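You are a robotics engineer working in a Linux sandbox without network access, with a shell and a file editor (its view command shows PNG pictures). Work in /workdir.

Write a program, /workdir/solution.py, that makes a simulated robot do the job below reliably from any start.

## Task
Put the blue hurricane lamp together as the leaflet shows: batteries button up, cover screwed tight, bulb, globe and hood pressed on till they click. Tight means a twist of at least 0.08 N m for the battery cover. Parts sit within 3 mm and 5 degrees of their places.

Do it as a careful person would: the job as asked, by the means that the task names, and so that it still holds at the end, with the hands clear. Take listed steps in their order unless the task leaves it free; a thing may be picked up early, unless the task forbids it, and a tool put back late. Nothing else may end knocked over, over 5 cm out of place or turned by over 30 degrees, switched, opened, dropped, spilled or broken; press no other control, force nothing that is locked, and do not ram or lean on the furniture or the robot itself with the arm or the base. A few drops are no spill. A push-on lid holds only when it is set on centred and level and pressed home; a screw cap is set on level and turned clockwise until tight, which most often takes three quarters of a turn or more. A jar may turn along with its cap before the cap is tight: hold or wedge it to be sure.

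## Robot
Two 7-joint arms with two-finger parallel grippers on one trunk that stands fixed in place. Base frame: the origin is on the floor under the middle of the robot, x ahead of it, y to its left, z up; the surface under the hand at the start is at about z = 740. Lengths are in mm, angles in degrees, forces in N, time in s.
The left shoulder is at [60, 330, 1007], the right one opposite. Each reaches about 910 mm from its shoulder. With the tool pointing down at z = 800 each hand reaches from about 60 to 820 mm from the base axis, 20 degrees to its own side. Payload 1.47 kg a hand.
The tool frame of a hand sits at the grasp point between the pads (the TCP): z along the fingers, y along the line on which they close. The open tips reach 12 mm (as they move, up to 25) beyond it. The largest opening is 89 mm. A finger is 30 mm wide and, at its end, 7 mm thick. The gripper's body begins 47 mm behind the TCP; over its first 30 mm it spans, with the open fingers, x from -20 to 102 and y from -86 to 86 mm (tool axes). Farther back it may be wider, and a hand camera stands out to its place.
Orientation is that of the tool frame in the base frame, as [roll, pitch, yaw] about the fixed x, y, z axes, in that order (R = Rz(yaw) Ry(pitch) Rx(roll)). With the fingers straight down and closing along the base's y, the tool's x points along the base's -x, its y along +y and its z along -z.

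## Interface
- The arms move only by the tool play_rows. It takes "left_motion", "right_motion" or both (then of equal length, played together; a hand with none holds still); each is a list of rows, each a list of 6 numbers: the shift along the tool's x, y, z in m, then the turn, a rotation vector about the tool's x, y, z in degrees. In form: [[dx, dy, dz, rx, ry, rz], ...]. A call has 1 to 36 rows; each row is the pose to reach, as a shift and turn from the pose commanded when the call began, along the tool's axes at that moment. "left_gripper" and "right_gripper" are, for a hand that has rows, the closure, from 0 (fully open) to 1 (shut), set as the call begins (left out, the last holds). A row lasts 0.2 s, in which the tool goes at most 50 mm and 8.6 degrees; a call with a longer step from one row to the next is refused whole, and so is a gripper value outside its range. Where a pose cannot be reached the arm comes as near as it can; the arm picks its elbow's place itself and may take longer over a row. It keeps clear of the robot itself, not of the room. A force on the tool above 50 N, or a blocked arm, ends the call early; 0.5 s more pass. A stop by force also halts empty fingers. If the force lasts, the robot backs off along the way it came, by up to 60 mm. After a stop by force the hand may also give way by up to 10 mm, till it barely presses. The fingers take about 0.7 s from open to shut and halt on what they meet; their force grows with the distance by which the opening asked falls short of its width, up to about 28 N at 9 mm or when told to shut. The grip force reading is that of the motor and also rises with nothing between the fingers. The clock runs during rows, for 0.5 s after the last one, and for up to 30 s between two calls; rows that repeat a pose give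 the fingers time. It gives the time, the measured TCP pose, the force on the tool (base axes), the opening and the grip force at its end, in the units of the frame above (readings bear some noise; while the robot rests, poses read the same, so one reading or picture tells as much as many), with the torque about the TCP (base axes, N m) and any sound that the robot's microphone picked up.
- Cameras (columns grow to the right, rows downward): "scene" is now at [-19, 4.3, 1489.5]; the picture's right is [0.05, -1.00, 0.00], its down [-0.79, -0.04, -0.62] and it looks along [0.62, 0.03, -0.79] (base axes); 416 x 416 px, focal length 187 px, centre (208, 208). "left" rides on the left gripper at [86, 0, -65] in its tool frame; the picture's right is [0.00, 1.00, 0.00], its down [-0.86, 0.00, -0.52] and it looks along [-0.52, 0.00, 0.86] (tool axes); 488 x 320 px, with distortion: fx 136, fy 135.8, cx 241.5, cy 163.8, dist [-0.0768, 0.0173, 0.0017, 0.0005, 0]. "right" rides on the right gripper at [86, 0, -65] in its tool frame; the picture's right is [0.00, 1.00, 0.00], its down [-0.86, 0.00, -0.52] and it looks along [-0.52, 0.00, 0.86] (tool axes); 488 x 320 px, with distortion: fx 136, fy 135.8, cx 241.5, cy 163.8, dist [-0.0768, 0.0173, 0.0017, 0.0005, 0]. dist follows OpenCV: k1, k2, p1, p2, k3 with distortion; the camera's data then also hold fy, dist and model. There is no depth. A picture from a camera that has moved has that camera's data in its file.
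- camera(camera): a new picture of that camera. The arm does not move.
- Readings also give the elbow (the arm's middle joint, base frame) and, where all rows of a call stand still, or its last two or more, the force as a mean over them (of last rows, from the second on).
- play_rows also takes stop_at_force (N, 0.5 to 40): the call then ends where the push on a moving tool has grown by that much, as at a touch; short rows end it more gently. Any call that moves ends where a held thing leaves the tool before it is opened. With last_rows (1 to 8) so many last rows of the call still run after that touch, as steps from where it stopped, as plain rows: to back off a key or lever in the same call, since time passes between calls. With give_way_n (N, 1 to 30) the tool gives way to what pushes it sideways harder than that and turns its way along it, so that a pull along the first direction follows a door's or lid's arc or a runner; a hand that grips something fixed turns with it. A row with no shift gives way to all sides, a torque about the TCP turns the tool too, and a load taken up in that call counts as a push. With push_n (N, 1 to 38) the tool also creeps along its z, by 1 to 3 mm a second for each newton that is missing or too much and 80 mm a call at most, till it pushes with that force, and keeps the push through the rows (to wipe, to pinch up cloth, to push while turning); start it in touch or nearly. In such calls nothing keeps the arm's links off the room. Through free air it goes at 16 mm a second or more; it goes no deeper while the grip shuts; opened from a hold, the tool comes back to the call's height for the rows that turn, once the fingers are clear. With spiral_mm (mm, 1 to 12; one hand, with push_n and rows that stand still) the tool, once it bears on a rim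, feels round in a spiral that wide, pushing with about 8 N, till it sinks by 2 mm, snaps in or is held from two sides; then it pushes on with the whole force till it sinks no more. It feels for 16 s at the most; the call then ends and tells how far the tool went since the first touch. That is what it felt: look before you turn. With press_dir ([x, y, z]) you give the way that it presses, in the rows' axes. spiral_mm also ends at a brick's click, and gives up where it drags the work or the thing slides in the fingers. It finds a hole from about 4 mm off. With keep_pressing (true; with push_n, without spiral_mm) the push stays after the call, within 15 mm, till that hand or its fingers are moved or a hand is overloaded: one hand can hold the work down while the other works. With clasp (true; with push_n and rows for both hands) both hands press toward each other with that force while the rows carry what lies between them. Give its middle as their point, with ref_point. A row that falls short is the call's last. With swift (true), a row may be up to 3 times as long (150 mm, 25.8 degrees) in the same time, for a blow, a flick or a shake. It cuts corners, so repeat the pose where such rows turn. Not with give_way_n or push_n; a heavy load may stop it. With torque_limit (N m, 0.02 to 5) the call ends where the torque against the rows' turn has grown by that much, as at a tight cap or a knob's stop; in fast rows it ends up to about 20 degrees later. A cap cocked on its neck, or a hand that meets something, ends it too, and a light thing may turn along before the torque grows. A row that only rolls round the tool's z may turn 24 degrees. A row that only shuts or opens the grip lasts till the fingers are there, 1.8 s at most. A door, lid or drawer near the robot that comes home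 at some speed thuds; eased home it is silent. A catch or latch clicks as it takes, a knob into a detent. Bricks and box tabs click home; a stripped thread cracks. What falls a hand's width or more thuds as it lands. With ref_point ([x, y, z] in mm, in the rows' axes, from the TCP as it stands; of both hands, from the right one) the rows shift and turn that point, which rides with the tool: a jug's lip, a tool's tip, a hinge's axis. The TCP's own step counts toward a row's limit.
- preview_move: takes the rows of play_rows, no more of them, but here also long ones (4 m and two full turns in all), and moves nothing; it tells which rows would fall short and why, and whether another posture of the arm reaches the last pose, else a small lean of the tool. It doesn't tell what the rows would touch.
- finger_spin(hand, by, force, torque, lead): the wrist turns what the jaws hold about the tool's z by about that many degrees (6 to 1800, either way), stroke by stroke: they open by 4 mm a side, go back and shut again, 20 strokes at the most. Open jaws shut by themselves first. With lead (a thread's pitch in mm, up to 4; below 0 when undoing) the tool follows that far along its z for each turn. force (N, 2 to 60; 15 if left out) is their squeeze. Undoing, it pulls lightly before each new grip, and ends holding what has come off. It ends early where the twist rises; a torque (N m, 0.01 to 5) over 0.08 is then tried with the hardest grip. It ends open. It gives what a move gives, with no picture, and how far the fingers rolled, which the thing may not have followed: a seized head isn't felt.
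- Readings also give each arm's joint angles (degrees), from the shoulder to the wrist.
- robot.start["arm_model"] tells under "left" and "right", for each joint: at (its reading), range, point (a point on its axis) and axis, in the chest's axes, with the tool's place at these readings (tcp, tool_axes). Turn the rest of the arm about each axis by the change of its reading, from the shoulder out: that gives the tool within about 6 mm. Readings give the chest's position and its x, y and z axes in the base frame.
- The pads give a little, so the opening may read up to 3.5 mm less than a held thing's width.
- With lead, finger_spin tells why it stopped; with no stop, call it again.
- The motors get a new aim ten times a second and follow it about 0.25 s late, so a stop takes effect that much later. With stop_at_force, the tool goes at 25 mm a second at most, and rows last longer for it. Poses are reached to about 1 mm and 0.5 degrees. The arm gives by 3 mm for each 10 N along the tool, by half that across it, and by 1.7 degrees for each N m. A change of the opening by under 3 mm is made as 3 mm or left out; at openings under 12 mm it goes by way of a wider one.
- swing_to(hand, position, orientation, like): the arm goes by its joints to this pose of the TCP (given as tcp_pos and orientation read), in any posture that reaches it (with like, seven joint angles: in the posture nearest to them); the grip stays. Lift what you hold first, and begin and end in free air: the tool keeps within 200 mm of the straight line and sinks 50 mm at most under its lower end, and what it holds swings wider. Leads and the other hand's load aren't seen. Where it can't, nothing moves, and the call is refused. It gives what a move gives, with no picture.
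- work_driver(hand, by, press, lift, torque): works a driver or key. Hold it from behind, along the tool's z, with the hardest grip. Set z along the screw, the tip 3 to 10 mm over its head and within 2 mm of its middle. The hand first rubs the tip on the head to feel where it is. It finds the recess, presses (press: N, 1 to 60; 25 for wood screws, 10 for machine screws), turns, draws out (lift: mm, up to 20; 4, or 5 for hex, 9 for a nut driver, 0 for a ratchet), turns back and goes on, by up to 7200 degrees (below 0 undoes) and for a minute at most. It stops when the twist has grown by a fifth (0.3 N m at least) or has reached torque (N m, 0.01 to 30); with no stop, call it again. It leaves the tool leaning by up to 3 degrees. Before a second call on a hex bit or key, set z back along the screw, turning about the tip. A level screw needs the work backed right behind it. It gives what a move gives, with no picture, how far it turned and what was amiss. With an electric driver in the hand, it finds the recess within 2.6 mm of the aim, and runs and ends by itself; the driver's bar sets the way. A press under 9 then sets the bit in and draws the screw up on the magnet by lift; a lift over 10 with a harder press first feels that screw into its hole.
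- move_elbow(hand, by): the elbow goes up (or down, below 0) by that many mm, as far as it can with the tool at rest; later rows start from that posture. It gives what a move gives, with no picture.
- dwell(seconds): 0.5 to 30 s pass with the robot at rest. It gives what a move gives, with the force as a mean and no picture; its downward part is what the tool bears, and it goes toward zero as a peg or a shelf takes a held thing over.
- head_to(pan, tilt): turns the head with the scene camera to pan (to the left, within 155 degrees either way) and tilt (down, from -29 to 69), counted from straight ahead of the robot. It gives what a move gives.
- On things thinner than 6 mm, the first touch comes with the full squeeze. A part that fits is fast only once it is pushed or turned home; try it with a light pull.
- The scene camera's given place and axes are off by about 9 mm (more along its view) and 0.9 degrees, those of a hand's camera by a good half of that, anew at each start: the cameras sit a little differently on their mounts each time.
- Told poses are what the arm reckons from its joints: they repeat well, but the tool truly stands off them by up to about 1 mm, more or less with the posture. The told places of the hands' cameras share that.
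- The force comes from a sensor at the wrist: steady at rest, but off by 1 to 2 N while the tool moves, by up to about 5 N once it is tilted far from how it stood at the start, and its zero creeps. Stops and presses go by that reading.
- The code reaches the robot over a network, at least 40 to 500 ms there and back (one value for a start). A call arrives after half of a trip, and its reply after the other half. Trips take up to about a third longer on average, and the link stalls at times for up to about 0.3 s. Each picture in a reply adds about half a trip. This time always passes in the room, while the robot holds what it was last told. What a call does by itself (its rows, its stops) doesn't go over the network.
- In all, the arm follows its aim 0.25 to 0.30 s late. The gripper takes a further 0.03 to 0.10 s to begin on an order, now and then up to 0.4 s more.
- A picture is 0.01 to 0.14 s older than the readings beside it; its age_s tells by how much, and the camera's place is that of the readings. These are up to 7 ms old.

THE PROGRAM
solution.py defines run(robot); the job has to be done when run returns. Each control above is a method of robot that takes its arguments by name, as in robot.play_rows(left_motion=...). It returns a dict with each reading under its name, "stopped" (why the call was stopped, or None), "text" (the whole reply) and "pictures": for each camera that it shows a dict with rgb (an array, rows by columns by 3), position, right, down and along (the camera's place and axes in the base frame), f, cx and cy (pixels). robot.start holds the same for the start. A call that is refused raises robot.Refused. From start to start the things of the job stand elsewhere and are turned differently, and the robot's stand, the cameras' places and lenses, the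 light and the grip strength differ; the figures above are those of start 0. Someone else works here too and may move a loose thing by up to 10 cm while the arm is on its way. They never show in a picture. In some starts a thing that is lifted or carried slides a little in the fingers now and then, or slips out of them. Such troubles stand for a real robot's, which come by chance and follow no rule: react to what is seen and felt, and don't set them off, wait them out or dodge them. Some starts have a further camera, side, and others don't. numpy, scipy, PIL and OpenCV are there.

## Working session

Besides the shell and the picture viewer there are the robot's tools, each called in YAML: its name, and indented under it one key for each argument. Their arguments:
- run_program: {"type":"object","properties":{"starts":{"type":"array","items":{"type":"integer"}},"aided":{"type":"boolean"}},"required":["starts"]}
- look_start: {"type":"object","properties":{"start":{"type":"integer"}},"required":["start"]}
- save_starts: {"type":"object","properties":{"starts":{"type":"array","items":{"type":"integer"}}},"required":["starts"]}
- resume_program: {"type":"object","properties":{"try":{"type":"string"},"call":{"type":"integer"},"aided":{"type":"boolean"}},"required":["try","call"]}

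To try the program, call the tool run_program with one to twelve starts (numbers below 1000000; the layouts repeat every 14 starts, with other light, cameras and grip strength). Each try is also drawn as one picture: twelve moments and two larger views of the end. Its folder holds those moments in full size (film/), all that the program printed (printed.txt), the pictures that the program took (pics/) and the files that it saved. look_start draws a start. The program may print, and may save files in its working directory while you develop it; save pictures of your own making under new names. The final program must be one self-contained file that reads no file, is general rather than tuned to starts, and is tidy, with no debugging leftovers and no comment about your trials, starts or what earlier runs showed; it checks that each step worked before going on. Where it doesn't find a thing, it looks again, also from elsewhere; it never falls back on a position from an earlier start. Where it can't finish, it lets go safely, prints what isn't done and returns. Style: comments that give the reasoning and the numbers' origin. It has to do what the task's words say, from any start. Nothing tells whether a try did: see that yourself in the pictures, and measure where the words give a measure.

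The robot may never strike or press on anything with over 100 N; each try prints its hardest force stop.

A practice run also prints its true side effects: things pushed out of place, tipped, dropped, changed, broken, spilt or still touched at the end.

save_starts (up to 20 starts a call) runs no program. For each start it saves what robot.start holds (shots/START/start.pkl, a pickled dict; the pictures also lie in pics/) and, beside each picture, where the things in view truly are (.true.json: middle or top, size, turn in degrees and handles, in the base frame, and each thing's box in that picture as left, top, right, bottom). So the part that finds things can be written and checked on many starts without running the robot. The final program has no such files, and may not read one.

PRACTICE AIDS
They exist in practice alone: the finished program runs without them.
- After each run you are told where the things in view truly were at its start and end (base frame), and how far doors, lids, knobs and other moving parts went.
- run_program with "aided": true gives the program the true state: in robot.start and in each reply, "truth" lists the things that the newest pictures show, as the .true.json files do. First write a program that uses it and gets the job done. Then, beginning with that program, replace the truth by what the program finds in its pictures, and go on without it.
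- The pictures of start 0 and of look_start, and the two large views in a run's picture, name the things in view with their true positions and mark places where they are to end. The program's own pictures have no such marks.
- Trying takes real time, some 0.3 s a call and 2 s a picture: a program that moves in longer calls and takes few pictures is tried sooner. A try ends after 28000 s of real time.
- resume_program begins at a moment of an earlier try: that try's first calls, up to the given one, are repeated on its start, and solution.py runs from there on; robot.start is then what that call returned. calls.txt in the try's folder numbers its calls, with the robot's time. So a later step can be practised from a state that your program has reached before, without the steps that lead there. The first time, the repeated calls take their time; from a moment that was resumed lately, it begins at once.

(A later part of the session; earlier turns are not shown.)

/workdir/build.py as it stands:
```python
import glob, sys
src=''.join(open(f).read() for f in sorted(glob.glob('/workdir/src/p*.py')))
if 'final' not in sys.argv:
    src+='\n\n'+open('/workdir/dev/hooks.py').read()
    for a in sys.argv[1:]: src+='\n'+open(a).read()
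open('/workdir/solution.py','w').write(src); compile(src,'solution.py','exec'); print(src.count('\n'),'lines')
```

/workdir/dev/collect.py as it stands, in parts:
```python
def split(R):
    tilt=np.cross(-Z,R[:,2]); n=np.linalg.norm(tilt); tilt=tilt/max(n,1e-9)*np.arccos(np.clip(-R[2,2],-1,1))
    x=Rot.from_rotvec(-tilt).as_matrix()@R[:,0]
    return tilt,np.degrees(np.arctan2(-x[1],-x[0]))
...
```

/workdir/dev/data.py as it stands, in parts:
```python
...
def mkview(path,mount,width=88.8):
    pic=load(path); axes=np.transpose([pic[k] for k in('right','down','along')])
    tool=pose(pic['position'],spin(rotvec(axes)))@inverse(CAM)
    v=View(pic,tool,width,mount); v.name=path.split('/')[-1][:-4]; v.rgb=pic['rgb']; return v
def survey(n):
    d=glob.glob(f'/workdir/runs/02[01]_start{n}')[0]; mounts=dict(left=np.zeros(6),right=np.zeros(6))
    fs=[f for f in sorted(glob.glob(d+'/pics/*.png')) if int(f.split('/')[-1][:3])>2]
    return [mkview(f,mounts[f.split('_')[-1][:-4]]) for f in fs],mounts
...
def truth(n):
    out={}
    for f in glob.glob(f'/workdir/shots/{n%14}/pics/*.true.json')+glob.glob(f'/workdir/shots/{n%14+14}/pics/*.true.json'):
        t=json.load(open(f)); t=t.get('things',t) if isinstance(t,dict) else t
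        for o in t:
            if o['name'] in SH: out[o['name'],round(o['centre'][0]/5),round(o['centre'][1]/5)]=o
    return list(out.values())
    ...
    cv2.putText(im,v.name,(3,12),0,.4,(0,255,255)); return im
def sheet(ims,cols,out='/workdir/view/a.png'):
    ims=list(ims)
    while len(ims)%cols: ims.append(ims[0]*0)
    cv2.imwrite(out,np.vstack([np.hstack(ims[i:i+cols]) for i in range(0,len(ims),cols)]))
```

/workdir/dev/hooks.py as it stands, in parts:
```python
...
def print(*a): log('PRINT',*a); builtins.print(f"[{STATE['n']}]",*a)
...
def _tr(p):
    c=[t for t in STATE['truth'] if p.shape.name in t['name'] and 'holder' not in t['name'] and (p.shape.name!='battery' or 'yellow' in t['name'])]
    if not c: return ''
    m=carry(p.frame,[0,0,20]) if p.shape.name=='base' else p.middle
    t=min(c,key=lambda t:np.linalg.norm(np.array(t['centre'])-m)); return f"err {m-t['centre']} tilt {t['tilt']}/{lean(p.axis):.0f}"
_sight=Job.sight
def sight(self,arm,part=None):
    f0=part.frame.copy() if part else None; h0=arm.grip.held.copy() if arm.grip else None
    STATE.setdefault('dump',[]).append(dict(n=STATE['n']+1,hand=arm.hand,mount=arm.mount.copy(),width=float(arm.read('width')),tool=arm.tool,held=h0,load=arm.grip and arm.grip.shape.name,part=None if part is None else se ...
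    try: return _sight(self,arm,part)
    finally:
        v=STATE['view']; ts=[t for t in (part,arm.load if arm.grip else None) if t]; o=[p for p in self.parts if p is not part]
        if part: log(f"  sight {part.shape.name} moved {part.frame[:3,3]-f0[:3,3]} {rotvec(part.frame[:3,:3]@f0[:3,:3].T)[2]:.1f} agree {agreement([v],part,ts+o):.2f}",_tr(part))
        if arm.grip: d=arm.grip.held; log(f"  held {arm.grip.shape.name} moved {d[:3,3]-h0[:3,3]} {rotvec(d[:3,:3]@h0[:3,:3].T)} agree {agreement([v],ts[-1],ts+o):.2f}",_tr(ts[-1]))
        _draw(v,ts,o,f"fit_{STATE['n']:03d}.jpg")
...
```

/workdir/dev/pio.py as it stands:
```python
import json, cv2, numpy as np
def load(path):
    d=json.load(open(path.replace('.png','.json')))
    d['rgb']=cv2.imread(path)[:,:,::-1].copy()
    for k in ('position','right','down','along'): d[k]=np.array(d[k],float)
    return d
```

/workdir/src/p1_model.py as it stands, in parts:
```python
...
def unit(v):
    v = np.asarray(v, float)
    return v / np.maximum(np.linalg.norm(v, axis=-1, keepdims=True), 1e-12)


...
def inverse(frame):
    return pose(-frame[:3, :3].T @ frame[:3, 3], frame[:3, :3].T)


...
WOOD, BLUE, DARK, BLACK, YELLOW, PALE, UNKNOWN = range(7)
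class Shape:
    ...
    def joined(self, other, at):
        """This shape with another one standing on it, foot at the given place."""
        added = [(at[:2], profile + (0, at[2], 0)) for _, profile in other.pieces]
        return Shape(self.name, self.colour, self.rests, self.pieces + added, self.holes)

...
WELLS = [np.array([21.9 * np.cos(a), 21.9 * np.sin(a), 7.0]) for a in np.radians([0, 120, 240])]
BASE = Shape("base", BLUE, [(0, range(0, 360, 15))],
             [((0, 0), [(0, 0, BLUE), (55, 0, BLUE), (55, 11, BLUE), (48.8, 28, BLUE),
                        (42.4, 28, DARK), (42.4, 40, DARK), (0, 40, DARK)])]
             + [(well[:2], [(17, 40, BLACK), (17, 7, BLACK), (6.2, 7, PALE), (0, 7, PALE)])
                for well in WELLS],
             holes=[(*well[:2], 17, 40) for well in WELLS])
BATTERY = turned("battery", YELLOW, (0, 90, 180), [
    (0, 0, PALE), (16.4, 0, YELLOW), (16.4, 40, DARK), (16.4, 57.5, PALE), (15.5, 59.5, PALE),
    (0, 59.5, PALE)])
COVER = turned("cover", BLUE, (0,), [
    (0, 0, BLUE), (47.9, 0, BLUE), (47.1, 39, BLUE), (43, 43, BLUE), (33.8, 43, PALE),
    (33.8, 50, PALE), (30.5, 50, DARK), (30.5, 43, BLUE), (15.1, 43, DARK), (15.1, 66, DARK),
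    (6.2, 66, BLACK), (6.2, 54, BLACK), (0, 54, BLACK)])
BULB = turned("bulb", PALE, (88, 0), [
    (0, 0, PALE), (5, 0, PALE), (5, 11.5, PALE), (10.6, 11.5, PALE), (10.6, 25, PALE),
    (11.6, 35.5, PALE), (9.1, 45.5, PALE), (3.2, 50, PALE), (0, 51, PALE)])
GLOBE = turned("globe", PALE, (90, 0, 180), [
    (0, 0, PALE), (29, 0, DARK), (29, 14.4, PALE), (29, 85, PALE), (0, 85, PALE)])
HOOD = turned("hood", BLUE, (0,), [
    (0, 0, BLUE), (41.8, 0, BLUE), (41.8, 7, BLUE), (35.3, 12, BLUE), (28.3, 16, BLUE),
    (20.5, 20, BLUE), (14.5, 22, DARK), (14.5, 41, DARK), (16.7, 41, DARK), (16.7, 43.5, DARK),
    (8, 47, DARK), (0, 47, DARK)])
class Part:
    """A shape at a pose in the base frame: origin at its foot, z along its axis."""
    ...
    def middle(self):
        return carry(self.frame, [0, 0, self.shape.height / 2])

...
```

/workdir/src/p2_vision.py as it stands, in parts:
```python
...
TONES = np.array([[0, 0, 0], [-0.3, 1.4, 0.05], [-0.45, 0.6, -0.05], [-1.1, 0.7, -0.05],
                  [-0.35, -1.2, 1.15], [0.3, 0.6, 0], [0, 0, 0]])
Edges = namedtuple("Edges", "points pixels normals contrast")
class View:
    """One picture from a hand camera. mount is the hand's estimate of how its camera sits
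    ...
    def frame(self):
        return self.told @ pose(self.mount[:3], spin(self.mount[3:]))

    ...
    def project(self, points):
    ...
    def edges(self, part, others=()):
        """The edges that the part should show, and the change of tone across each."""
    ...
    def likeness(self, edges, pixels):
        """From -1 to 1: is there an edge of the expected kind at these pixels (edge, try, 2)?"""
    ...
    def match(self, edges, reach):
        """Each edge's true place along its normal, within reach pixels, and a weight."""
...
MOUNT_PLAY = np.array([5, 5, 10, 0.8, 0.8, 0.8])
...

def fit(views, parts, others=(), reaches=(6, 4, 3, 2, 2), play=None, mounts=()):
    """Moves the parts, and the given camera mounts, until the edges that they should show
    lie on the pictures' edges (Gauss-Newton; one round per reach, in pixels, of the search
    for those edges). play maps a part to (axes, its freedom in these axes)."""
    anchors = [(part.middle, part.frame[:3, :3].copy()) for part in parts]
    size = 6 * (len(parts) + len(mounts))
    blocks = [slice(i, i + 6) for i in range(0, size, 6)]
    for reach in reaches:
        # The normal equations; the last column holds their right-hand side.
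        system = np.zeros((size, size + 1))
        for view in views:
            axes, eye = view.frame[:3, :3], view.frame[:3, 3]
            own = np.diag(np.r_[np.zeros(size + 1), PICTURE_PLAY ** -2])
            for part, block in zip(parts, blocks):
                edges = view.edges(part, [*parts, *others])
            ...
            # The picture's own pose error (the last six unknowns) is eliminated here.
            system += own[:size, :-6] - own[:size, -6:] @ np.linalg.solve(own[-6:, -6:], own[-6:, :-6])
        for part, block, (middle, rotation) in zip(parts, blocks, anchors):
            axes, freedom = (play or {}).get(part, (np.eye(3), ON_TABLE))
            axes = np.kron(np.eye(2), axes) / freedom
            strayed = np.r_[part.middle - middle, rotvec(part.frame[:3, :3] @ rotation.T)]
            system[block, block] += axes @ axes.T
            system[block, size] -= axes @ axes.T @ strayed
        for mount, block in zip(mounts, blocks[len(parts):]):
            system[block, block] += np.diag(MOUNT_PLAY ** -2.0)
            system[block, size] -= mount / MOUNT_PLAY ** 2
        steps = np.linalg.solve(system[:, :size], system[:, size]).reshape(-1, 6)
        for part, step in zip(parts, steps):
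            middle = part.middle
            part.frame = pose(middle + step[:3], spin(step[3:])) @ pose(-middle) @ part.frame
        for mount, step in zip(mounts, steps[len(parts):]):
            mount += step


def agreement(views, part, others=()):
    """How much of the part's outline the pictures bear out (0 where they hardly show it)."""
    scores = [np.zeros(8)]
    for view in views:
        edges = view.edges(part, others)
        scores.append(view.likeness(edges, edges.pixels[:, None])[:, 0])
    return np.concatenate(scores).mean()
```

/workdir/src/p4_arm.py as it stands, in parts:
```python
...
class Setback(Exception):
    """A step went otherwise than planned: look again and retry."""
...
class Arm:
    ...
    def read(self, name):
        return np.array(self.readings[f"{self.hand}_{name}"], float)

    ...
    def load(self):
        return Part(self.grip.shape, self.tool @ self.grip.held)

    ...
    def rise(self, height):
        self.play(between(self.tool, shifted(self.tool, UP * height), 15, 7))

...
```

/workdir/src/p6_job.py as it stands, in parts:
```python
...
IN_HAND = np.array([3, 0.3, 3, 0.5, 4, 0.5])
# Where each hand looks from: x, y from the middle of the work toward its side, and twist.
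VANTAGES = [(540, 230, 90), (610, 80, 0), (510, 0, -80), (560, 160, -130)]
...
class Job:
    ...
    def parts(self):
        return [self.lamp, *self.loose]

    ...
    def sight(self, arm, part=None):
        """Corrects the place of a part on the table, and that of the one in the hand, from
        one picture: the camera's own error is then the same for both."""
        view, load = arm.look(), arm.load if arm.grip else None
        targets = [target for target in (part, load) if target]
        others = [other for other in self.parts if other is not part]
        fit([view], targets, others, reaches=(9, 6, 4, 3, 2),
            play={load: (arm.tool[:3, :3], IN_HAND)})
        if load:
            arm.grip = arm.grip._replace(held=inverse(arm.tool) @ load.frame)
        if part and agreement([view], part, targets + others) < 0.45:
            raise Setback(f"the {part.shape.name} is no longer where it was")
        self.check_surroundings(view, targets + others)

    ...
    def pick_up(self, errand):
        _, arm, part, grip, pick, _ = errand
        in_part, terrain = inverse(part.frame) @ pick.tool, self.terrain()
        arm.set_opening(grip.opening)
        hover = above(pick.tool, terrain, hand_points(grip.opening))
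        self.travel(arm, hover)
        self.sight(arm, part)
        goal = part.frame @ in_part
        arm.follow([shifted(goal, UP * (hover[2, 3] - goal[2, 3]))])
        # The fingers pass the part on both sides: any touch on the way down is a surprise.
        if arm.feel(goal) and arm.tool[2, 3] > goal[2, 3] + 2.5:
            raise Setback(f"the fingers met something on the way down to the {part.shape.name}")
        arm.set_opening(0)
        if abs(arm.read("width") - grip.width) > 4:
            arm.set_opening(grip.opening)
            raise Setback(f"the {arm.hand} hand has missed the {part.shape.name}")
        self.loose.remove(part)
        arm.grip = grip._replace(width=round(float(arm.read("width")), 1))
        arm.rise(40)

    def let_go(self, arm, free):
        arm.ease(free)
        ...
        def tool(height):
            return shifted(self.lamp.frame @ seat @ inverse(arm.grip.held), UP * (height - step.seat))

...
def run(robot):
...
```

```bash
cd /workdir && df -h . | tail -1 && cat > dev/replay.py <<'EOF'
import pickle
from data import *
SHAPES={s.name:s for s in (BASE,BATTERY,COVER,BULB,GLOBE,HOOD)}
SEATS=[(COVER,30),(BULB,84.5),(GLOBE,73.5),(HOOD,151)]
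def lampshape(todo,wells):
    s=BASE
    for w in WELLS:
        if not any(np.linalg.norm(x[:3,3]-w)<5 for x in wells): s=s.joined(BATTERY,w)
    for sh,z in SEATS[:max(4-todo,0)]: s=s.joined(sh,np.array([0,0,z]))
    return s
class S: pass
def sights(run):
    d=glob.glob(f'/workdir/runs/{run}*')[0] if not run.startswith('/') else run
    calls=[int(l.split()[0]) for l in open(d+'/calls.txt') if l.split()[-1]=='camera']
    pics=[f for f in sorted(glob.glob(d+'/pics/*.png'),key=lambda f:int(f.split('/')[-1].split('_')[0])) if not f.split('/')[-1].startswith('000')]
    at=dict(zip(calls[len(calls)-len(pics):],pics)); out={}
    for e in pickle.load(open(d+'/sights.pkl','rb')):
        if e['n'] not in at: continue
        s=S(); s.e=e; s.n=e['n']; s.path=at[e['n']]; s.tool=e['tool']; out[s.n]=s
    return out
def prep(s):
    e=s.e; pic=load(s.path); s.view=View(pic,e['tool'],e['width'],e['mount'].copy()); s.view.rgb=pic['rgb']; s.view.name=str(s.n)
    s.parts=[Part(lampshape(e['todo'],e['wells']) if n=='base' else SHAPES[n],f.copy()) for n,f in e['parts']]
    s.part=None if e['part'] is None else s.parts[e['part']]
    s.load=Part(SHAPES[e['load']],e['tool']@e['held']) if e['load'] else None
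    s.targets=[t for t in (s.part,s.load) if t]; s.others=[p for p in s.parts if p is not s.part]
    return s
def zoom(v,parts,others=(),sc=6,pad=12,dots=True,about=None):
    px=np.vstack([v.project(p.hull) for p in (about or parts)]); lo=np.maximum(px.min(0)-pad,0).astype(int); hi=np.minimum(px.max(0)+pad,v.size).astype(int)
    im=(255*(v.rgb/255.)**.7).astype(np.uint8)[lo[1]:hi[1],lo[0]:hi[0],::-1]
    im=cv2.resize(im,None,fx=sc,fy=sc,interpolation=cv2.INTER_CUBIC)
    if dots:
      for p in parts:
        e=v.edges(p,[*parts,*others]); lk=v.likeness(e,e.pixels[:,None])[:,0]
        for q,l in zip((e.pixels-lo+.5)*sc-.5,lk): cv2.circle(im,(int(q[0]*8),int(q[1]*8)),10,(0,255,0) if l>.5 else (0,255,255) if l>.1 else (0,0,255),-1,cv2.LINE_AA,3)
    return im
def row(ims,out='/workdir/view/a.png',cols=None):
    h=max(i.shape[0] for i in ims); w=max(i.shape[1] for i in ims)
    sheet([cv2.copyMakeBorder(i,0,h-i.shape[0],0,w-i.shape[1],0) for i in ims],cols or len(ims),out)
EOF
cat > dev/t9.py <<'EOF'
from replay import *
ss=sights('022')
ims=[]
for n in (101,323):
    s=prep(ss[n]); fit([s.view],s.targets,s.others,reaches=(9,6,4,3,2)); print(agreement([s.view],s.part,s.others))
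    ims+=[zoom(s.view,[s.part],s.others,dots=False),zoom(s.view,[s.part],s.others)]
row(ims,cols=2)
EOF
cd dev && python3 t9.py
```

```text
/dev/vda        252G  1.7G   80G   3% /
0.4395787344224598
0.4644055250730296
```

View /workdir/view/a.png

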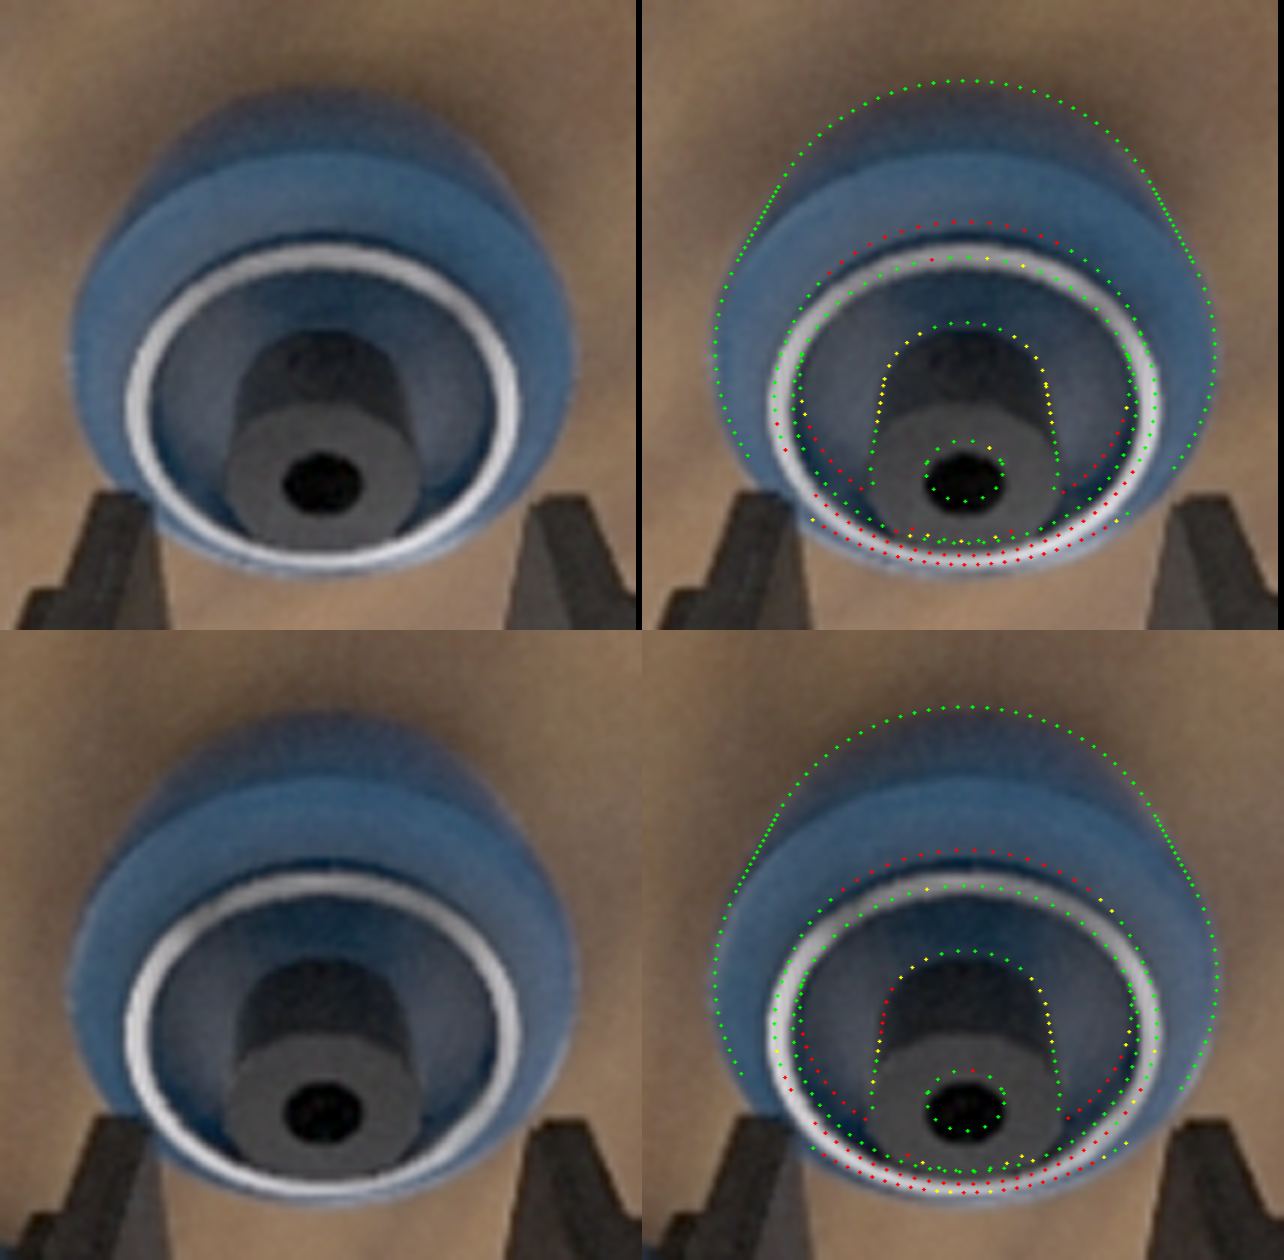

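```bash
cd /workdir && python3 - <<'EOF'
p='src/p1_model.py'; s=open(p).read()
s=s.replace("""(43, 43, BLUE), (33.8, 43, PALE),
    (33.8, 50, PALE), (30.5, 50, DARK), (30.5, 43, BLUE),""","""(43, 43, BLUE), (33.8, 43, BLUE),
    (33.8, 50, PALE), (30.5, 50, BLUE), (30.5, 43, BLUE),""")
open(p,'w').write(s)
EOF
cat > dev/t9.py <<'EOF'
from replay import *
ss=sights('022')
ims=[]
for n in map(int,sys.argv[2:]):
    s=prep(ss[n]); f0=[t.frame.copy() for t in s.targets]
    fit([s.view],s.targets,s.others,reaches=(9,6,4,3,2),play={s.load:(s.tool[:3,:3],np.array([3, 0.3, 3, 0.5, 4, 0.5]))}); print(n,[(t.shape.name,round(agreement([s.view],t,s.targets+s.others),2),t.frame[:3,3]-f[:3,3]) for t,f in zip(s.targets,f0)])
    ims+=[zoom(s.view,s.targets,s.others,sc=int(sys.argv[1]))]
row(ims,cols=2)
EOF
cd dev && python3 t9.py 3 101 330 333 348
```

```text
101 [('cover', np.float64(0.58), array([0.17, 1.06, 0.  ]))]
330 [('base', np.float64(0.8), array([0.56, 1.7 , 0.  ])), ('cover', np.float64(0.88), array([0.34, 1.15, 1.96]))]
333 [('base', np.float64(0.83), array([ 0.25, -0.05,  0.  ])), ('cover', np.float64(0.89), array([0.39, 0.76, 0.16]))]
348 [('bulb', np.float64(0.72), array([ 3.29, -4.14,  0.  ]))]
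```

View /workdir/view/a.png

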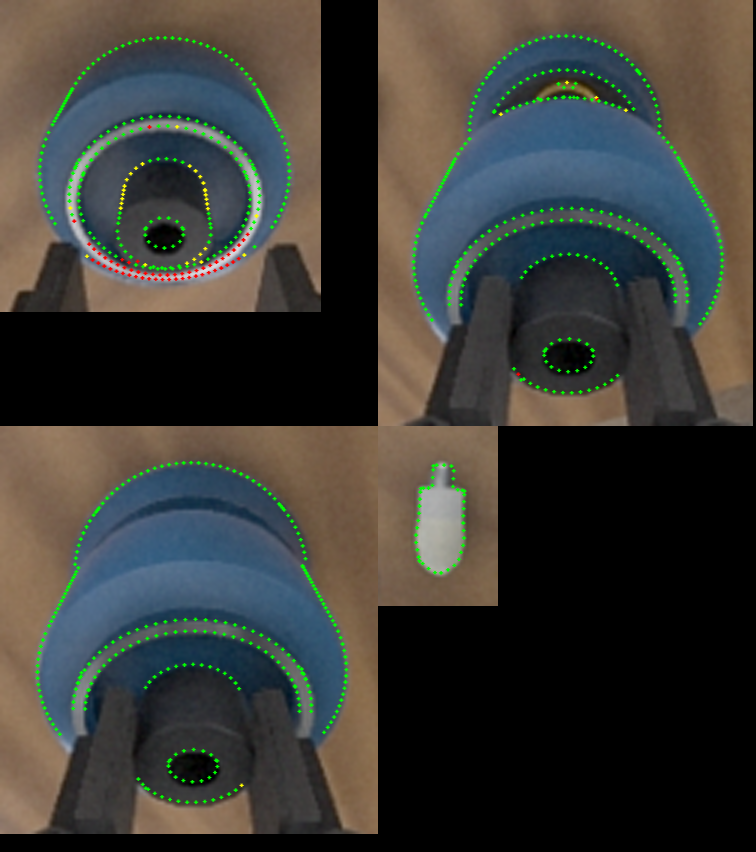

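```bash
cd /workdir && cat > dev/t10.py <<'EOF'
from replay import *
d=glob.glob('/workdir/runs/022*')[0]
sv=pickle.load(open(d+'/survey_031.pkl','rb')); M=dict(left=sv['mounts'][0].copy(),right=sv['mounts'][1].copy())
parts=[Part(SHAPES[n],f.copy()) for n,f in sv['parts']]
fs=sorted(glob.glob(d+'/pics/*.png'))[3:11]
high=[mkview(f,M[f.split('_')[-1][:-4]]) for f in fs]
print(M)
for p in parts: print(p.shape.name,p.middle)
for t in truth(0): print(t['name'],t['centre'],t['size'])
ss=sights('022')
# each close-up alone, with mount free
for n,s in ss.items():
    if s.e['load']: continue
    prep(s); m=s.view.mount; m0=m.copy()
    fit([s.view],s.targets,s.others,reaches=(9,6,4,3,2))
    a0=agreement([s.view],s.part,s.others)
    f0=s.part.frame.copy()
    fit([s.view],s.targets,s.others,reaches=(4,3,3,2,2),play={s.part:(np.eye(3),np.array([30,30,30,.01,.01,30]))})
    print(n,s.e['hand'],s.part.shape.name,'range',np.linalg.norm(s.part.middle-s.view.frame[:3,3]).round(),'free z moves',s.part.frame[:3,3]-f0[:3,3],round(a0,2),round(agreement([s.view],s.part,s.others),2))
EOF
cd dev && python3 t10.py
```

```text
{'left': array([-1.89,  1.76,  3.88, -0.08,  0.17, -1.09]), 'right': array([-3.61,  0.57, -1.18, -0.07,  0.11, -0.24])}
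base [534.76  65.57 760.  ]
cover [ 467.61 -113.72  773.  ]
hood [ 671.77 -108.99  763.5 ]
battery [627.24 340.75 769.75]
battery [487.44 261.06 769.75]
battery [350.96 275.76 769.75]
globe [590.29 216.74 769.  ]
bulb [421.36 131.72 751.23]
lamp base [535.0, 66.0, 760.0] [110.0, 110.0, 40.0]
yellow battery [353.0, 275.0, 770.0] [33.0, 33.0, 61.0]
yellow battery [627.0, 339.0, 770.0] [33.0, 33.0, 61.0]
yellow battery [489.0, 260.0, 770.0] [33.0, 33.0, 61.0]
battery cover [468.0, -112.0, 773.0] [96.0, 96.0, 66.0]
lamp bulb [423.0, 132.0, 751.0] [23.0, 23.0, 51.0]
lamp globe [590.0, 216.0, 769.0] [58.0, 58.0, 85.0]
lamp hood [671.0, -108.0, 763.0] [84.0, 84.0, 47.0]
35 left battery range 153.0 free z moves [0.71 0.05 2.47] 0.73 0.75
57 left battery range 158.0 free z moves [0.34 0.02 1.72] 0.74 0.75
79 right battery range 166.0 free z moves [-0.22  0.71  1.9 ] 0.72 0.72
101 left cover range 157.0 free z moves [ 0.3  -0.3   3.57] 0.58 0.81
138 left cover range 155.0 free z moves [ 0.32 -0.17  3.8 ] 0.59 0.82
175 left cover range 155.0 free z moves [ 0.2  -0.42  3.7 ] 0.57 0.8
212 left cover range 155.0 free z moves [ 0.23 -0.45  3.78] 0.56 0.78
249 left cover range 155.0 free z moves [ 0.28 -0.3   3.68] 0.58 0.81
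286 left cover range 156.0 free z moves [ 0.15 -0.63  3.65] 0.6 0.81
323 left cover range 156.0 free z moves [ 0.23 -0.6   3.66] 0.6 0.8
348 right bulb range 195.0 free z moves [ 0.15 -0.01  3.3 ] 0.72 0.72
378 left globe range 176.0 free z moves [0.01 0.01 2.76] 0.86 0.87
408 right hood range 177.0 free z moves [ 0.15 -0.04  4.22] 0.84 0.85
```

```bash
cd /workdir && cat > dev/t10.py <<'EOF'
from replay import *
import data
d=glob.glob('/workdir/runs/022*')[0]
sv=pickle.load(open(d+'/survey_031.pkl','rb')); M=dict(left=sv['mounts'][0].copy(),right=sv['mounts'][1].copy())
parts=[Part(SHAPES[n],f.copy()) for n,f in sv['parts']]
fs=sorted(glob.glob(d+'/pics/*.png'))[3:11]
high=[mkview(f,M[f.split('_')[-1][:-4]]) for f in fs]
def resid(views,parts):
    for p in parts:
        out=[]
        for v in views:
            e=v.edges(p,parts)
            if len(e.points)<10: continue
            miss,merit=v.match(e,2); c=v.project(p.middle[None])[0]
            sil=np.abs(e.contrast@unit(TONES[p.shape.colour]))>.95
            sg=np.sign(((e.pixels-c)*e.normals).sum(1)); w=merit*sil
            out.append((miss*sg*w).sum()/max(w.sum(),1e-6))
        print('  ',p.shape.name,'outward px',np.array(out))
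print(M); resid(high,parts)
ss=sights('022')
close=[]
for n in (35,101,138,348,378,408):
    s=prep(ss[n]); s.view.mount=M[s.e['hand']]; s.view.only=min(parts,key=lambda p:np.linalg.norm(p.middle-s.part.middle)); close.append(s.view)
_e=View.edges
def edges(self,part,others=()):
    e=_e(self,part,others)
    return Edges(*(f[:0] for f in e)) if getattr(self,'only',part) is not part else e
View.edges=edges
fit(high+close,parts,reaches=(4,4,3,3,2,2,2),mounts=list(M.values()))
print(M); resid(high,parts); resid(close,parts)
for p in parts: print(p.shape.name,p.middle,round(agreement(high,p,parts),2),round(agreement(close,p,parts),2))
EOF
cd dev && python3 t10.py
```

```text
{'left': array([-1.89,  1.76,  3.88, -0.08,  0.17, -1.09]), 'right': array([-3.61,  0.57, -1.18, -0.07,  0.11, -0.24])}
   base outward px [0.15 0.26 0.38 0.35 0.13 0.35 0.2  0.61]
   cover outward px [-0.14  0.14 -0.18  0.39  0.15  0.13 -0.21  0.  ]
   hood outward px [ 0.04  0.14  0.07  0.2   0.06  0.05 -0.06  0.01]
   battery outward px [ 0.25 -0.31 -0.3  -0.26  0.18 -0.46  0.04]
   battery outward px [ 0.1   0.   -0.54 -0.73 -0.32  0.04  0.39  0.13]
   battery outward px [-0.2  -0.04 -0.21 -0.23  0.11 -0.11  0.53]
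   globe outward px [-0.21 -0.29 -0.43 -0.35 -0.59 -0.33 -0.12 -0.2 ]
   bulb outward px [-0.26 -0.13 -0.21 -0.28 -0.2  -0.24 -0.18 -0.13]
{'left': array([-2.06,  1.17,  5.98, -0.02,  0.14, -1.05]), 'right': array([-4.57,  1.4 ,  0.51,  0.04,  0.16, -0.12])}
   base outward px [0.34 0.29 0.31 0.38 0.11 0.23 0.14 0.57]
   cover outward px [-0.21  0.05 -0.22  0.33  0.09  0.07 -0.29 -0.13]
   hood outward px [ 0.13  0.09 -0.05  0.21  0.    0.01 -0.12 -0.03]
   battery outward px [ 0.81 -0.56 -0.18 -0.33  0.08 -0.47 -0.49]
   battery outward px [ 0.21 -0.   -0.58 -0.82 -0.49 -0.01  0.47  0.12]
   battery outward px [-0.25 -0.23 -0.14 -0.32  0.18 -0.13  0.37]
   globe outward px [-0.27 -0.44 -0.44 -0.47 -0.54 -0.49 -0.13 -0.19]
   bulb outward px [-0.11 -0.07 -0.18 -0.35 -0.24 -0.27 -0.17 -0.19]
   base outward px []
   cover outward px [0.   0.09]
   hood outward px [0.28]
   battery outward px [-0.1]
   battery outward px []
   battery outward px []
   globe outward px [0.08]
   bulb outward px [0.06]
base [535.02  65.39 760.  ] 0.8 0.0
cover [ 468.03 -112.84  773.  ] 0.84 0.73
hood [ 671.39 -109.08  763.5 ] 0.87 0.83
battery [627.38 339.44 769.75] 0.79 0.72
battery [488.01 260.24 769.75] 0.79 0.0
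battery [352.2  274.95 769.75] 0.75 0.0
globe [590.58 215.99 768.99] 0.89 0.86
bulb [422.3  131.35 751.23] 0.82 0.68
```

```bash
cd /workdir/dev && sed -i 's/ims+=\[zoom(s.view,s.targets,s.others,sc=int(sys.argv\[1\]))\]/ims+=[zoom(s.view,s.targets,s.others,sc=int(sys.argv[1]),pad=25)]/' t9.py && python3 t9.py 3 355 358 385 388
```

```text
355 [('base', np.float64(0.81), array([-4.14, -3.1 ,  0.  ])), ('bulb', np.float64(0.27), array([-1.56,  0.84, -3.71]))]
358 [('base', np.float64(0.67), array([ 0.9, -0.3,  0. ])), ('bulb', np.float64(0.31), array([-1.72,  0.78, -0.8 ]))]
385 [('base', np.float64(0.85), array([1.74, 2.1 , 0.  ])), ('globe', np.float64(0.41), array([ 3.  ,  5.94, -2.34]))]
388 [('base', np.float64(0.68), array([ 0.13, -0.04,  0.  ])), ('globe', np.float64(0.54), array([-0.6 , -1.09,  1.93]))]
```

View /workdir/view/a.png

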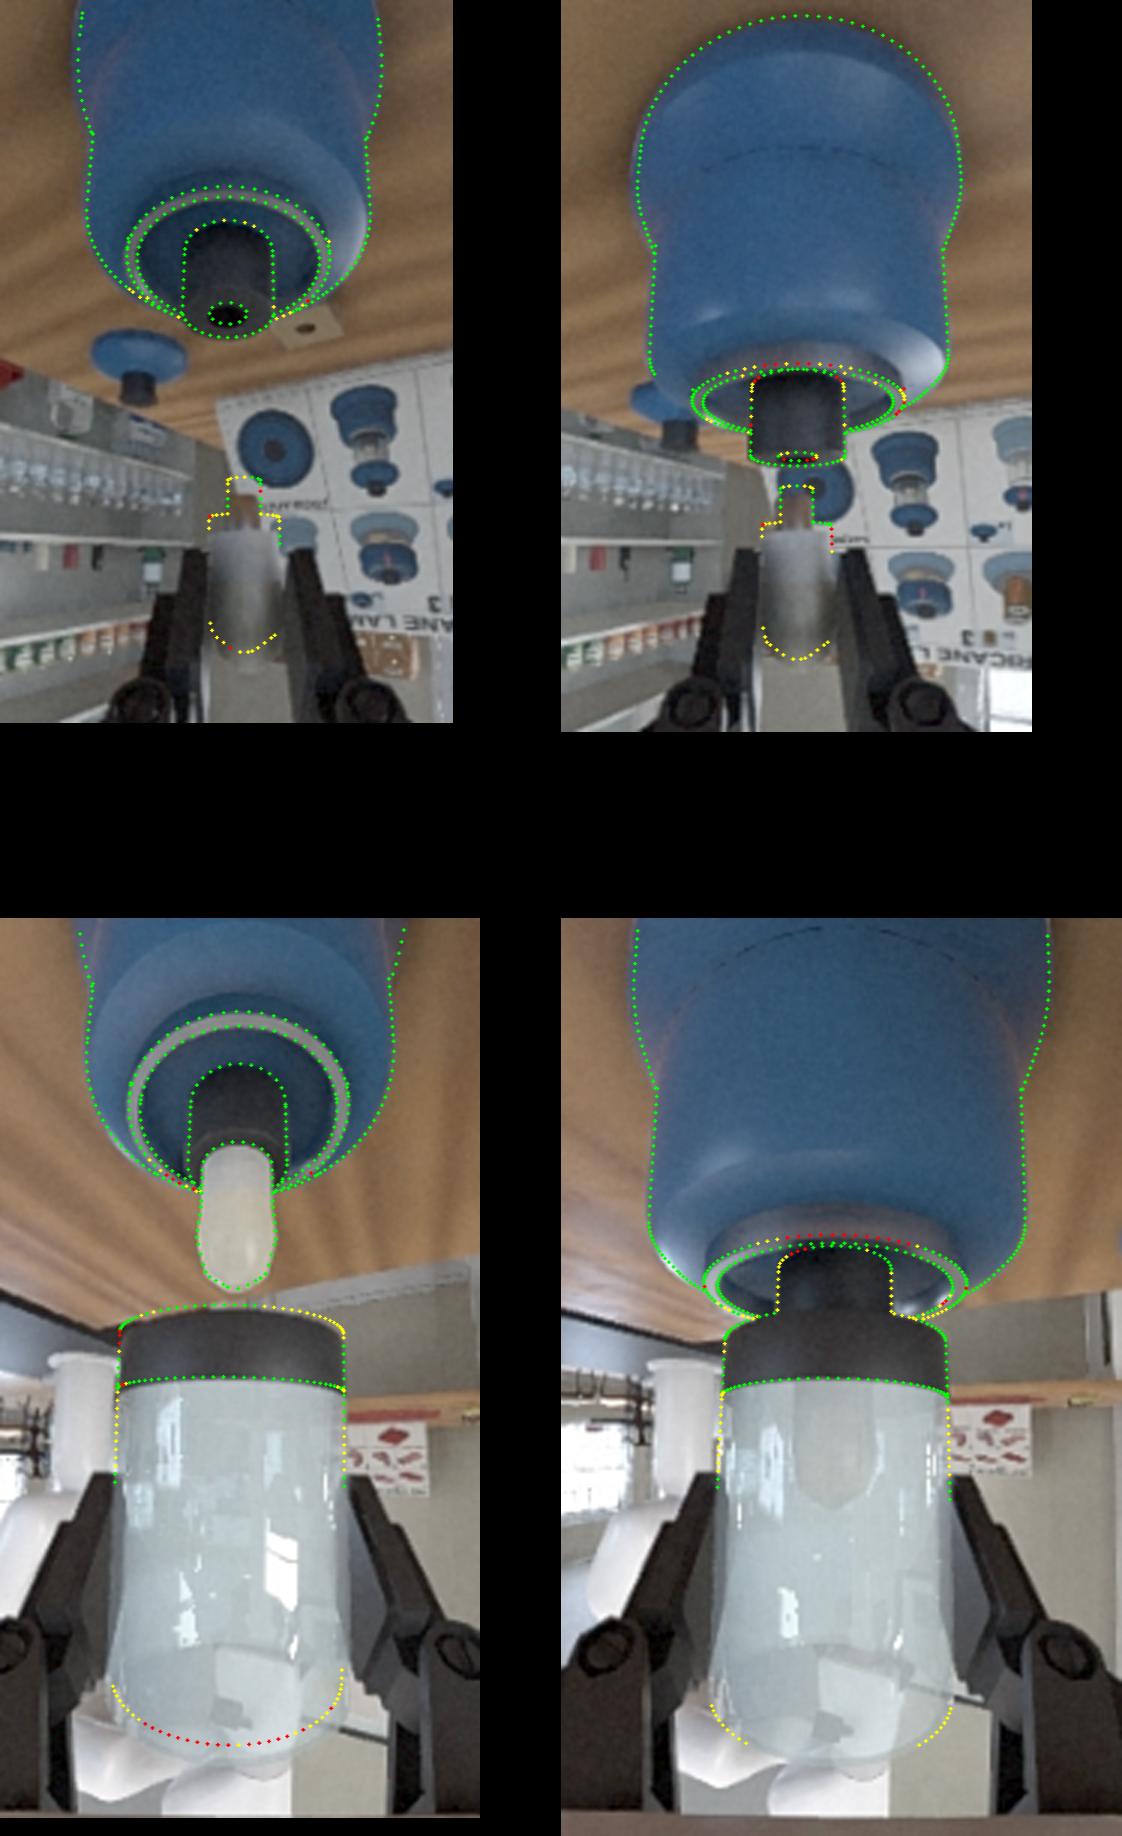

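```bash
cd /workdir && python3 -c "
import json;t=json.load(open('shots/0/pics/000_left.true.json'));t=t.get('things',t) if isinstance(t,dict) else t
for o in t: print(o)" | cut -c1-330; cat runs/022*/printed.txt | tail -5; grep -n "^#3[4-7][0-9] " runs/022*/log.txt | cut -c1-330 | sed -n 6,32p
```

```text
{'name': 'lamp base', 'centre': [535.0, 66.0, 760.0], 'size': [110.0, 110.0, 40.0], 'yaw': -145.0, 'tilt': 0, 'foot_top_z': [740.0, 780.0], 'box': [132, 141, 174, 178]}
{'name': 'yellow battery', 'centre': [353.0, 275.0, 770.0], 'size': [33.0, 33.0, 61.0], 'yaw': -63.0, 'tilt': 0, 'foot_top_z': [740.0, 801.0], 'box': [209, 80, 228, 100]}
{'name': 'yellow battery', 'centre': [627.0, 339.0, 770.0], 'size': [33.0, 33.0, 61.0], 'yaw': -43.0, 'tilt': 0, 'foot_top_z': [740.0, 801.0], 'box': [242, 180, 253, 201]}
{'name': 'yellow battery', 'centre': [489.0, 260.0, 770.0], 'size': [33.0, 33.0, 61.0], 'yaw': 31.0, 'tilt': 0, 'foot_top_z': [740.0, 801.0], 'box': [208, 139, 225, 160]}
{'name': 'battery cover', 'centre': [468.0, -112.0, 773.0], 'size': [96.0, 96.0, 66.0], 'yaw': -151.0, 'tilt': 0, 'foot_top_z': [740.0, 806.0], 'box': [53, 120, 108, 159]}
{'name': 'lamp bulb', 'centre': [423.0, 132.0, 751.0], 'size': [23.0, 23.0, 51.0], 'yaw': -55.0, 'tilt': 88, 'foot_top_z': [737.0, 765.0], 'box': [156, 111, 173, 131]}
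{'name': 'lamp globe', 'centre': [590.0, 216.0, 769.0], 'size': [58.0, 58.0, 85.0], 'yaw': 7.0, 'tilt': 90, 'foot_top_z': [740.0, 798.0], 'box': [187, 170, 221, 192]}
{'name': 'lamp hood', 'centre': [671.0, -108.0, 763.0], 'size': [84.0, 84.0, 47.0], 'yaw': 119.0, 'tilt': 0, 'foot_top_z': [740.0, 787.0], 'box': [107, 182, 134, 204]}
{'name': 'driftwood stick', 'centre': [590.0, 505.0, 747.0], 'size': [78.0, 27.0, 15.0], 'yaw': 1.0, 'tilt': 0, 'foot_top_z': [740.0, 755.0], 'box': [295, 166, 307, 188]}
{'name': 'driftwood stick', 'centre': [600.0, 565.0, 747.0], 'size': [138.0, 29.0, 15.0], 'yaw': -2.0, 'tilt': 0, 'foot_top_z': [740.0, 755.0], 'box': [310, 159, 327, 194]}
[212] Setback: the cover is no longer where it was.
[249] Setback: the cover is no longer where it was.
[286] Setback: the cover is no longer where it was.
[433] The lamp is put together.
433 calls, clock 959.9, real 421s
438:#346 790.1 r play_rows [1, 0.5495495495495495] at [ 379.9 -329.9 1090.4] F [-0.3  0.1  0.1] w 39.6 j [  1 -30   0 125   0  86 -89] el 1286 
439:#347 795.2 r play_rows [21] at [405.5 125.5 843.3] F [-0.3  0.5  0.1] w 39.6 j [-66 -34 124 131  12   1  36] el 1235 
440:#348 795.2 r camera [] at [405.5 125.5 843.3] F [-0.3  0.5  0.1] w 39.6 j [-66 -34 124 131  12   1  36] el 1235 
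442:#349 797.0 r play_rows [2] at [408.  123.9 842.7] F [-0.3  0.2  0. ] w 39.6 j [-64 -36 122 130  13   3  38] el 1229 
443:#350 800.8 r play_rows [15, 5] at [408.4 123.9 771.5] F [-0.1  0.2  0.3] w 39.6 j [-74 -44 134 129  16  -6  41] el 1194 
444:#351 802.2 r play_rows [1, 1.0] at [408.3 123.6 771.4] F [-0.1  0.1  0.6] w 22.8 j [-74 -44 134 129  16  -6  41] el 1194 
445:#352 803.7 r play_rows [3] at [407.7 123.5 811.4] F [-0.4  0.1 -0.5] w 22.8 j [-69 -39 128 130  15  -1  39] el 1215 
447:#354 810.6 r play_rows [29] at [519.1  77.5 938.5] F [-0.3 -0.1 -0.3] w 22.8 j [-86 -36 133  97 -30  55 -78] el 1222 
448:#355 810.6 r camera [] at [519.1  77.5 938.5] F [-0.3 -0.1 -0.3] w 22.8 j [-86 -36 133  97 -30  55 -78] el 1222 
451:#356 812.5 r play_rows [2] at [509.9  74.4 938.2] F [-0.3  0.1  0.2] w 22.8 j [-83 -34 131 102 -34  52 -77] el 1230 
452:#357 815.4 r play_rows [10, 5] at [510.1  74.5 890.3] F [-0.1  0.3 -0.1] w 22.8 j [-84 -39 132 104 -33  46 -74] el 1213 
453:#358 815.4 r camera [] at [510.1  74.5 890.3] F [-0.1  0.3 -0.1] w 22.8 j [-84 -39 132 104 -33  46 -74] el 1213 
456:#359 817.4 r play_rows [3] at [512.8  68.3 888.7] F [-0.1  0.3 -0.1] w 22.8 j [-83 -32 129 114 -44  31 -75] el 1237 
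457:#360 818.7 r play_rows [2] at [512.9  68.6 888.8] F [0.  0.3 0. ] w 22.8 j [-83 -32 129 114 -44  31 -75] el 1237 
458:#361 822.0 r play_rows [12, 4] at [512.3  69.5 869.1] F [-0.9  0.3  1.1] w 22.8 j [-83 -35 129 114 -44  29 -73] el 1227 ["stopped in row 12 (right hand): the force on the tool changed by as much as was asked; the commanded pose now lies on the row's line, as far along as the tool got"]
459:#362 832.1 r play_rows [2, 24, 5] at [513.1  68.5 866.3] F [-0.6 -0.2  0.3] w 22.8 j [-80 -38 126 114 -44  28 -69] el 1217 ['the right tool went since the first touch: [0.9, -0.9, -2.5]', 'heard: snap', 'stopped in row 2 (right hand): it sank and bears again, or is held from two sides; the commanded pose is now the measured 
460:#363 833.3 r play_rows [2] at [513.2  68.9 866.5] F [-0.7 -2.2  0.4] w 22.8 j [-80 -38 126 114 -44  28 -70] el 1218 
461:#364 834.3 r play_rows [1] at [513.2  68.9 866.5] F [-0.8 -2.5  0.3] w 22.8 j [-80 -38 127 114 -44  28 -70] el 1218 
462:#365 835.5 r play_rows [2] at [513.2  68.9 866.5] F [-1.  -2.6  0.3] w 22.8 j [-80 -38 127 114 -44  28 -70] el 1218 
463:#366 836.6 r play_rows [1] at [512.7  68.8 866.8] F [-0.1  0.4 -9.3] w 22.8 j [-81 -38 127 114 -43  29 -71] el 1219 
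464:#367 837.8 r play_rows [2] at [513.7  68.7 868.3] F [-0.3  0.3 -9.3] w 22.8 j [-81 -38 127 114 -43  29 -71] el 1219 
465:#368 838.8 r play_rows [1] at [515.1  67.6 866.9] F [ 0.7 -2.5 -1.9] w 22.8 j [-81 -38 126 114 -44  28 -70] el 1218 
467:#369 840.0 r play_rows [2] at [514.9  67.6 866.9] F [ 0.9 -2.1 -1.2] w 22.8 j [-80 -38 126 114 -44  28 -70] el 1217 
468:#370 841.1 r play_rows [1] at [514.9  67.6 866.9] F [ 0.8 -2.  -1.1] w 22.8 j [-80 -38 126 114 -44  28 -70] el 1217 
469:#371 842.3 r play_rows [1, 0.5495495495495495] at [513.7  68.8 866.2] F [-0.5  0.  -0.1] w 40.0 j [-80 -38 126 114 -44  28 -70] el 1218 
470:#372 847.2 r play_rows [20] at [ 377.3 -329.  1090.2] F [-0.6  0.   0. ] w 40.0 j [-107   53  138  123  -34  100  -52] el 1214 
471:#373 850.9 r swing_to [] at [ 380.2 -330.1 1089.8] F [-0.7 -0.5 -0.1] w 40.0 j [  1 -30  -1 125   0  86 -90] el 1286 
```

```bash
cd /workdir && python3 - <<'EOF'
def rep(p,a,b,n=1):
    s=open(p).read(); assert s.count(a)>=1,(p,a); open(p,'w').write(s.replace(a,b))
p='src/p2_vision.py'
rep(p,"reaches=(6, 4, 3, 2, 2), play=None, mounts=()):","reaches=(6, 4, 3, 2, 2), play=None, mounts=(),\n        mount_play=MOUNT_PLAY):")
rep(p,"    size = 6 * (len(parts) + len(mounts))\n","    first_mounts = [mount.copy() for mount in mounts]\n    size = 6 * (len(parts) + len(mounts))\n")
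rep(p,"""        for mount, block in zip(mounts, blocks[len(parts):]):
            system[block, block] += np.diag(MOUNT_PLAY ** -2.0)
            system[block, size] -= mount / MOUNT_PLAY ** 2
""","""        for mount, block, first in zip(mounts, blocks[len(parts):], first_mounts):
            system[block, block] += np.diag(mount_play ** -2.0)
            system[block, size] -= (mount - first) / mount_play ** 2
""")
p='src/p6_job.py'
rep(p,"""        fit([view], targets, others, reaches=(9, 6, 4, 3, 2),
            play={load: (arm.tool[:3, :3], IN_HAND)})
        if load:
            arm.grip = arm.grip._replace(held=inverse(arm.tool) @ load.frame)
        if part and agreement([view], part, targets + others) < 0.45:
            raise Setback(f"the {part.shape.name} is no longer where it was")
""","""        play, mount = {load: (arm.tool[:3, :3], IN_HAND)}, arm.mount.copy()
        fit([view], targets, others, (9, 6, 4), play)
        fit([view], targets, others, (4, 3, 2), play, [arm.mount] if part else [], MOUNT_TRIM)
        if part and agreement([view], part, targets + others) < 0.45:
            arm.mount[:] = mount
            raise Setback(f"the {part.shape.name} is no longer where it was")
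        if load:
            arm.grip = arm.grip._replace(held=inverse(arm.tool) @ load.frame)
""")
rep(p,"# Where each hand looks from:","""# Distant pictures leave a mount 2 to 3 mm off along the view; each close one may trim it.
MOUNT_TRIM = np.array([1, 1, 1, 0.03, 0.03, 0.03])
# Where each hand looks from:""")
rep(p,"        arm.rise(40)\n","        arm.rise(40)\n        self.sight(arm)\n")
p='dev/hooks.py'
rep(p,"        v=STATE['view']; ts=","        STATE['dump'][-1]['truth']=STATE['truth']\n        v=STATE['view']; ts=")
rep(p,"""agree {agreement([v],part,ts+o):.2f}",_tr(part))""","""agree {agreement([v],part,ts+o):.2f}",_tr(part),'mount',arm.mount[:3])""")
rep(p,"""f"err {m-t['centre']} tilt""","""f"err {m-t['centre']} at {t['centre']} yaw {t['yaw']:.0f} tilt""")
EOF
python3 build.py
```

```text
1341 lines
```

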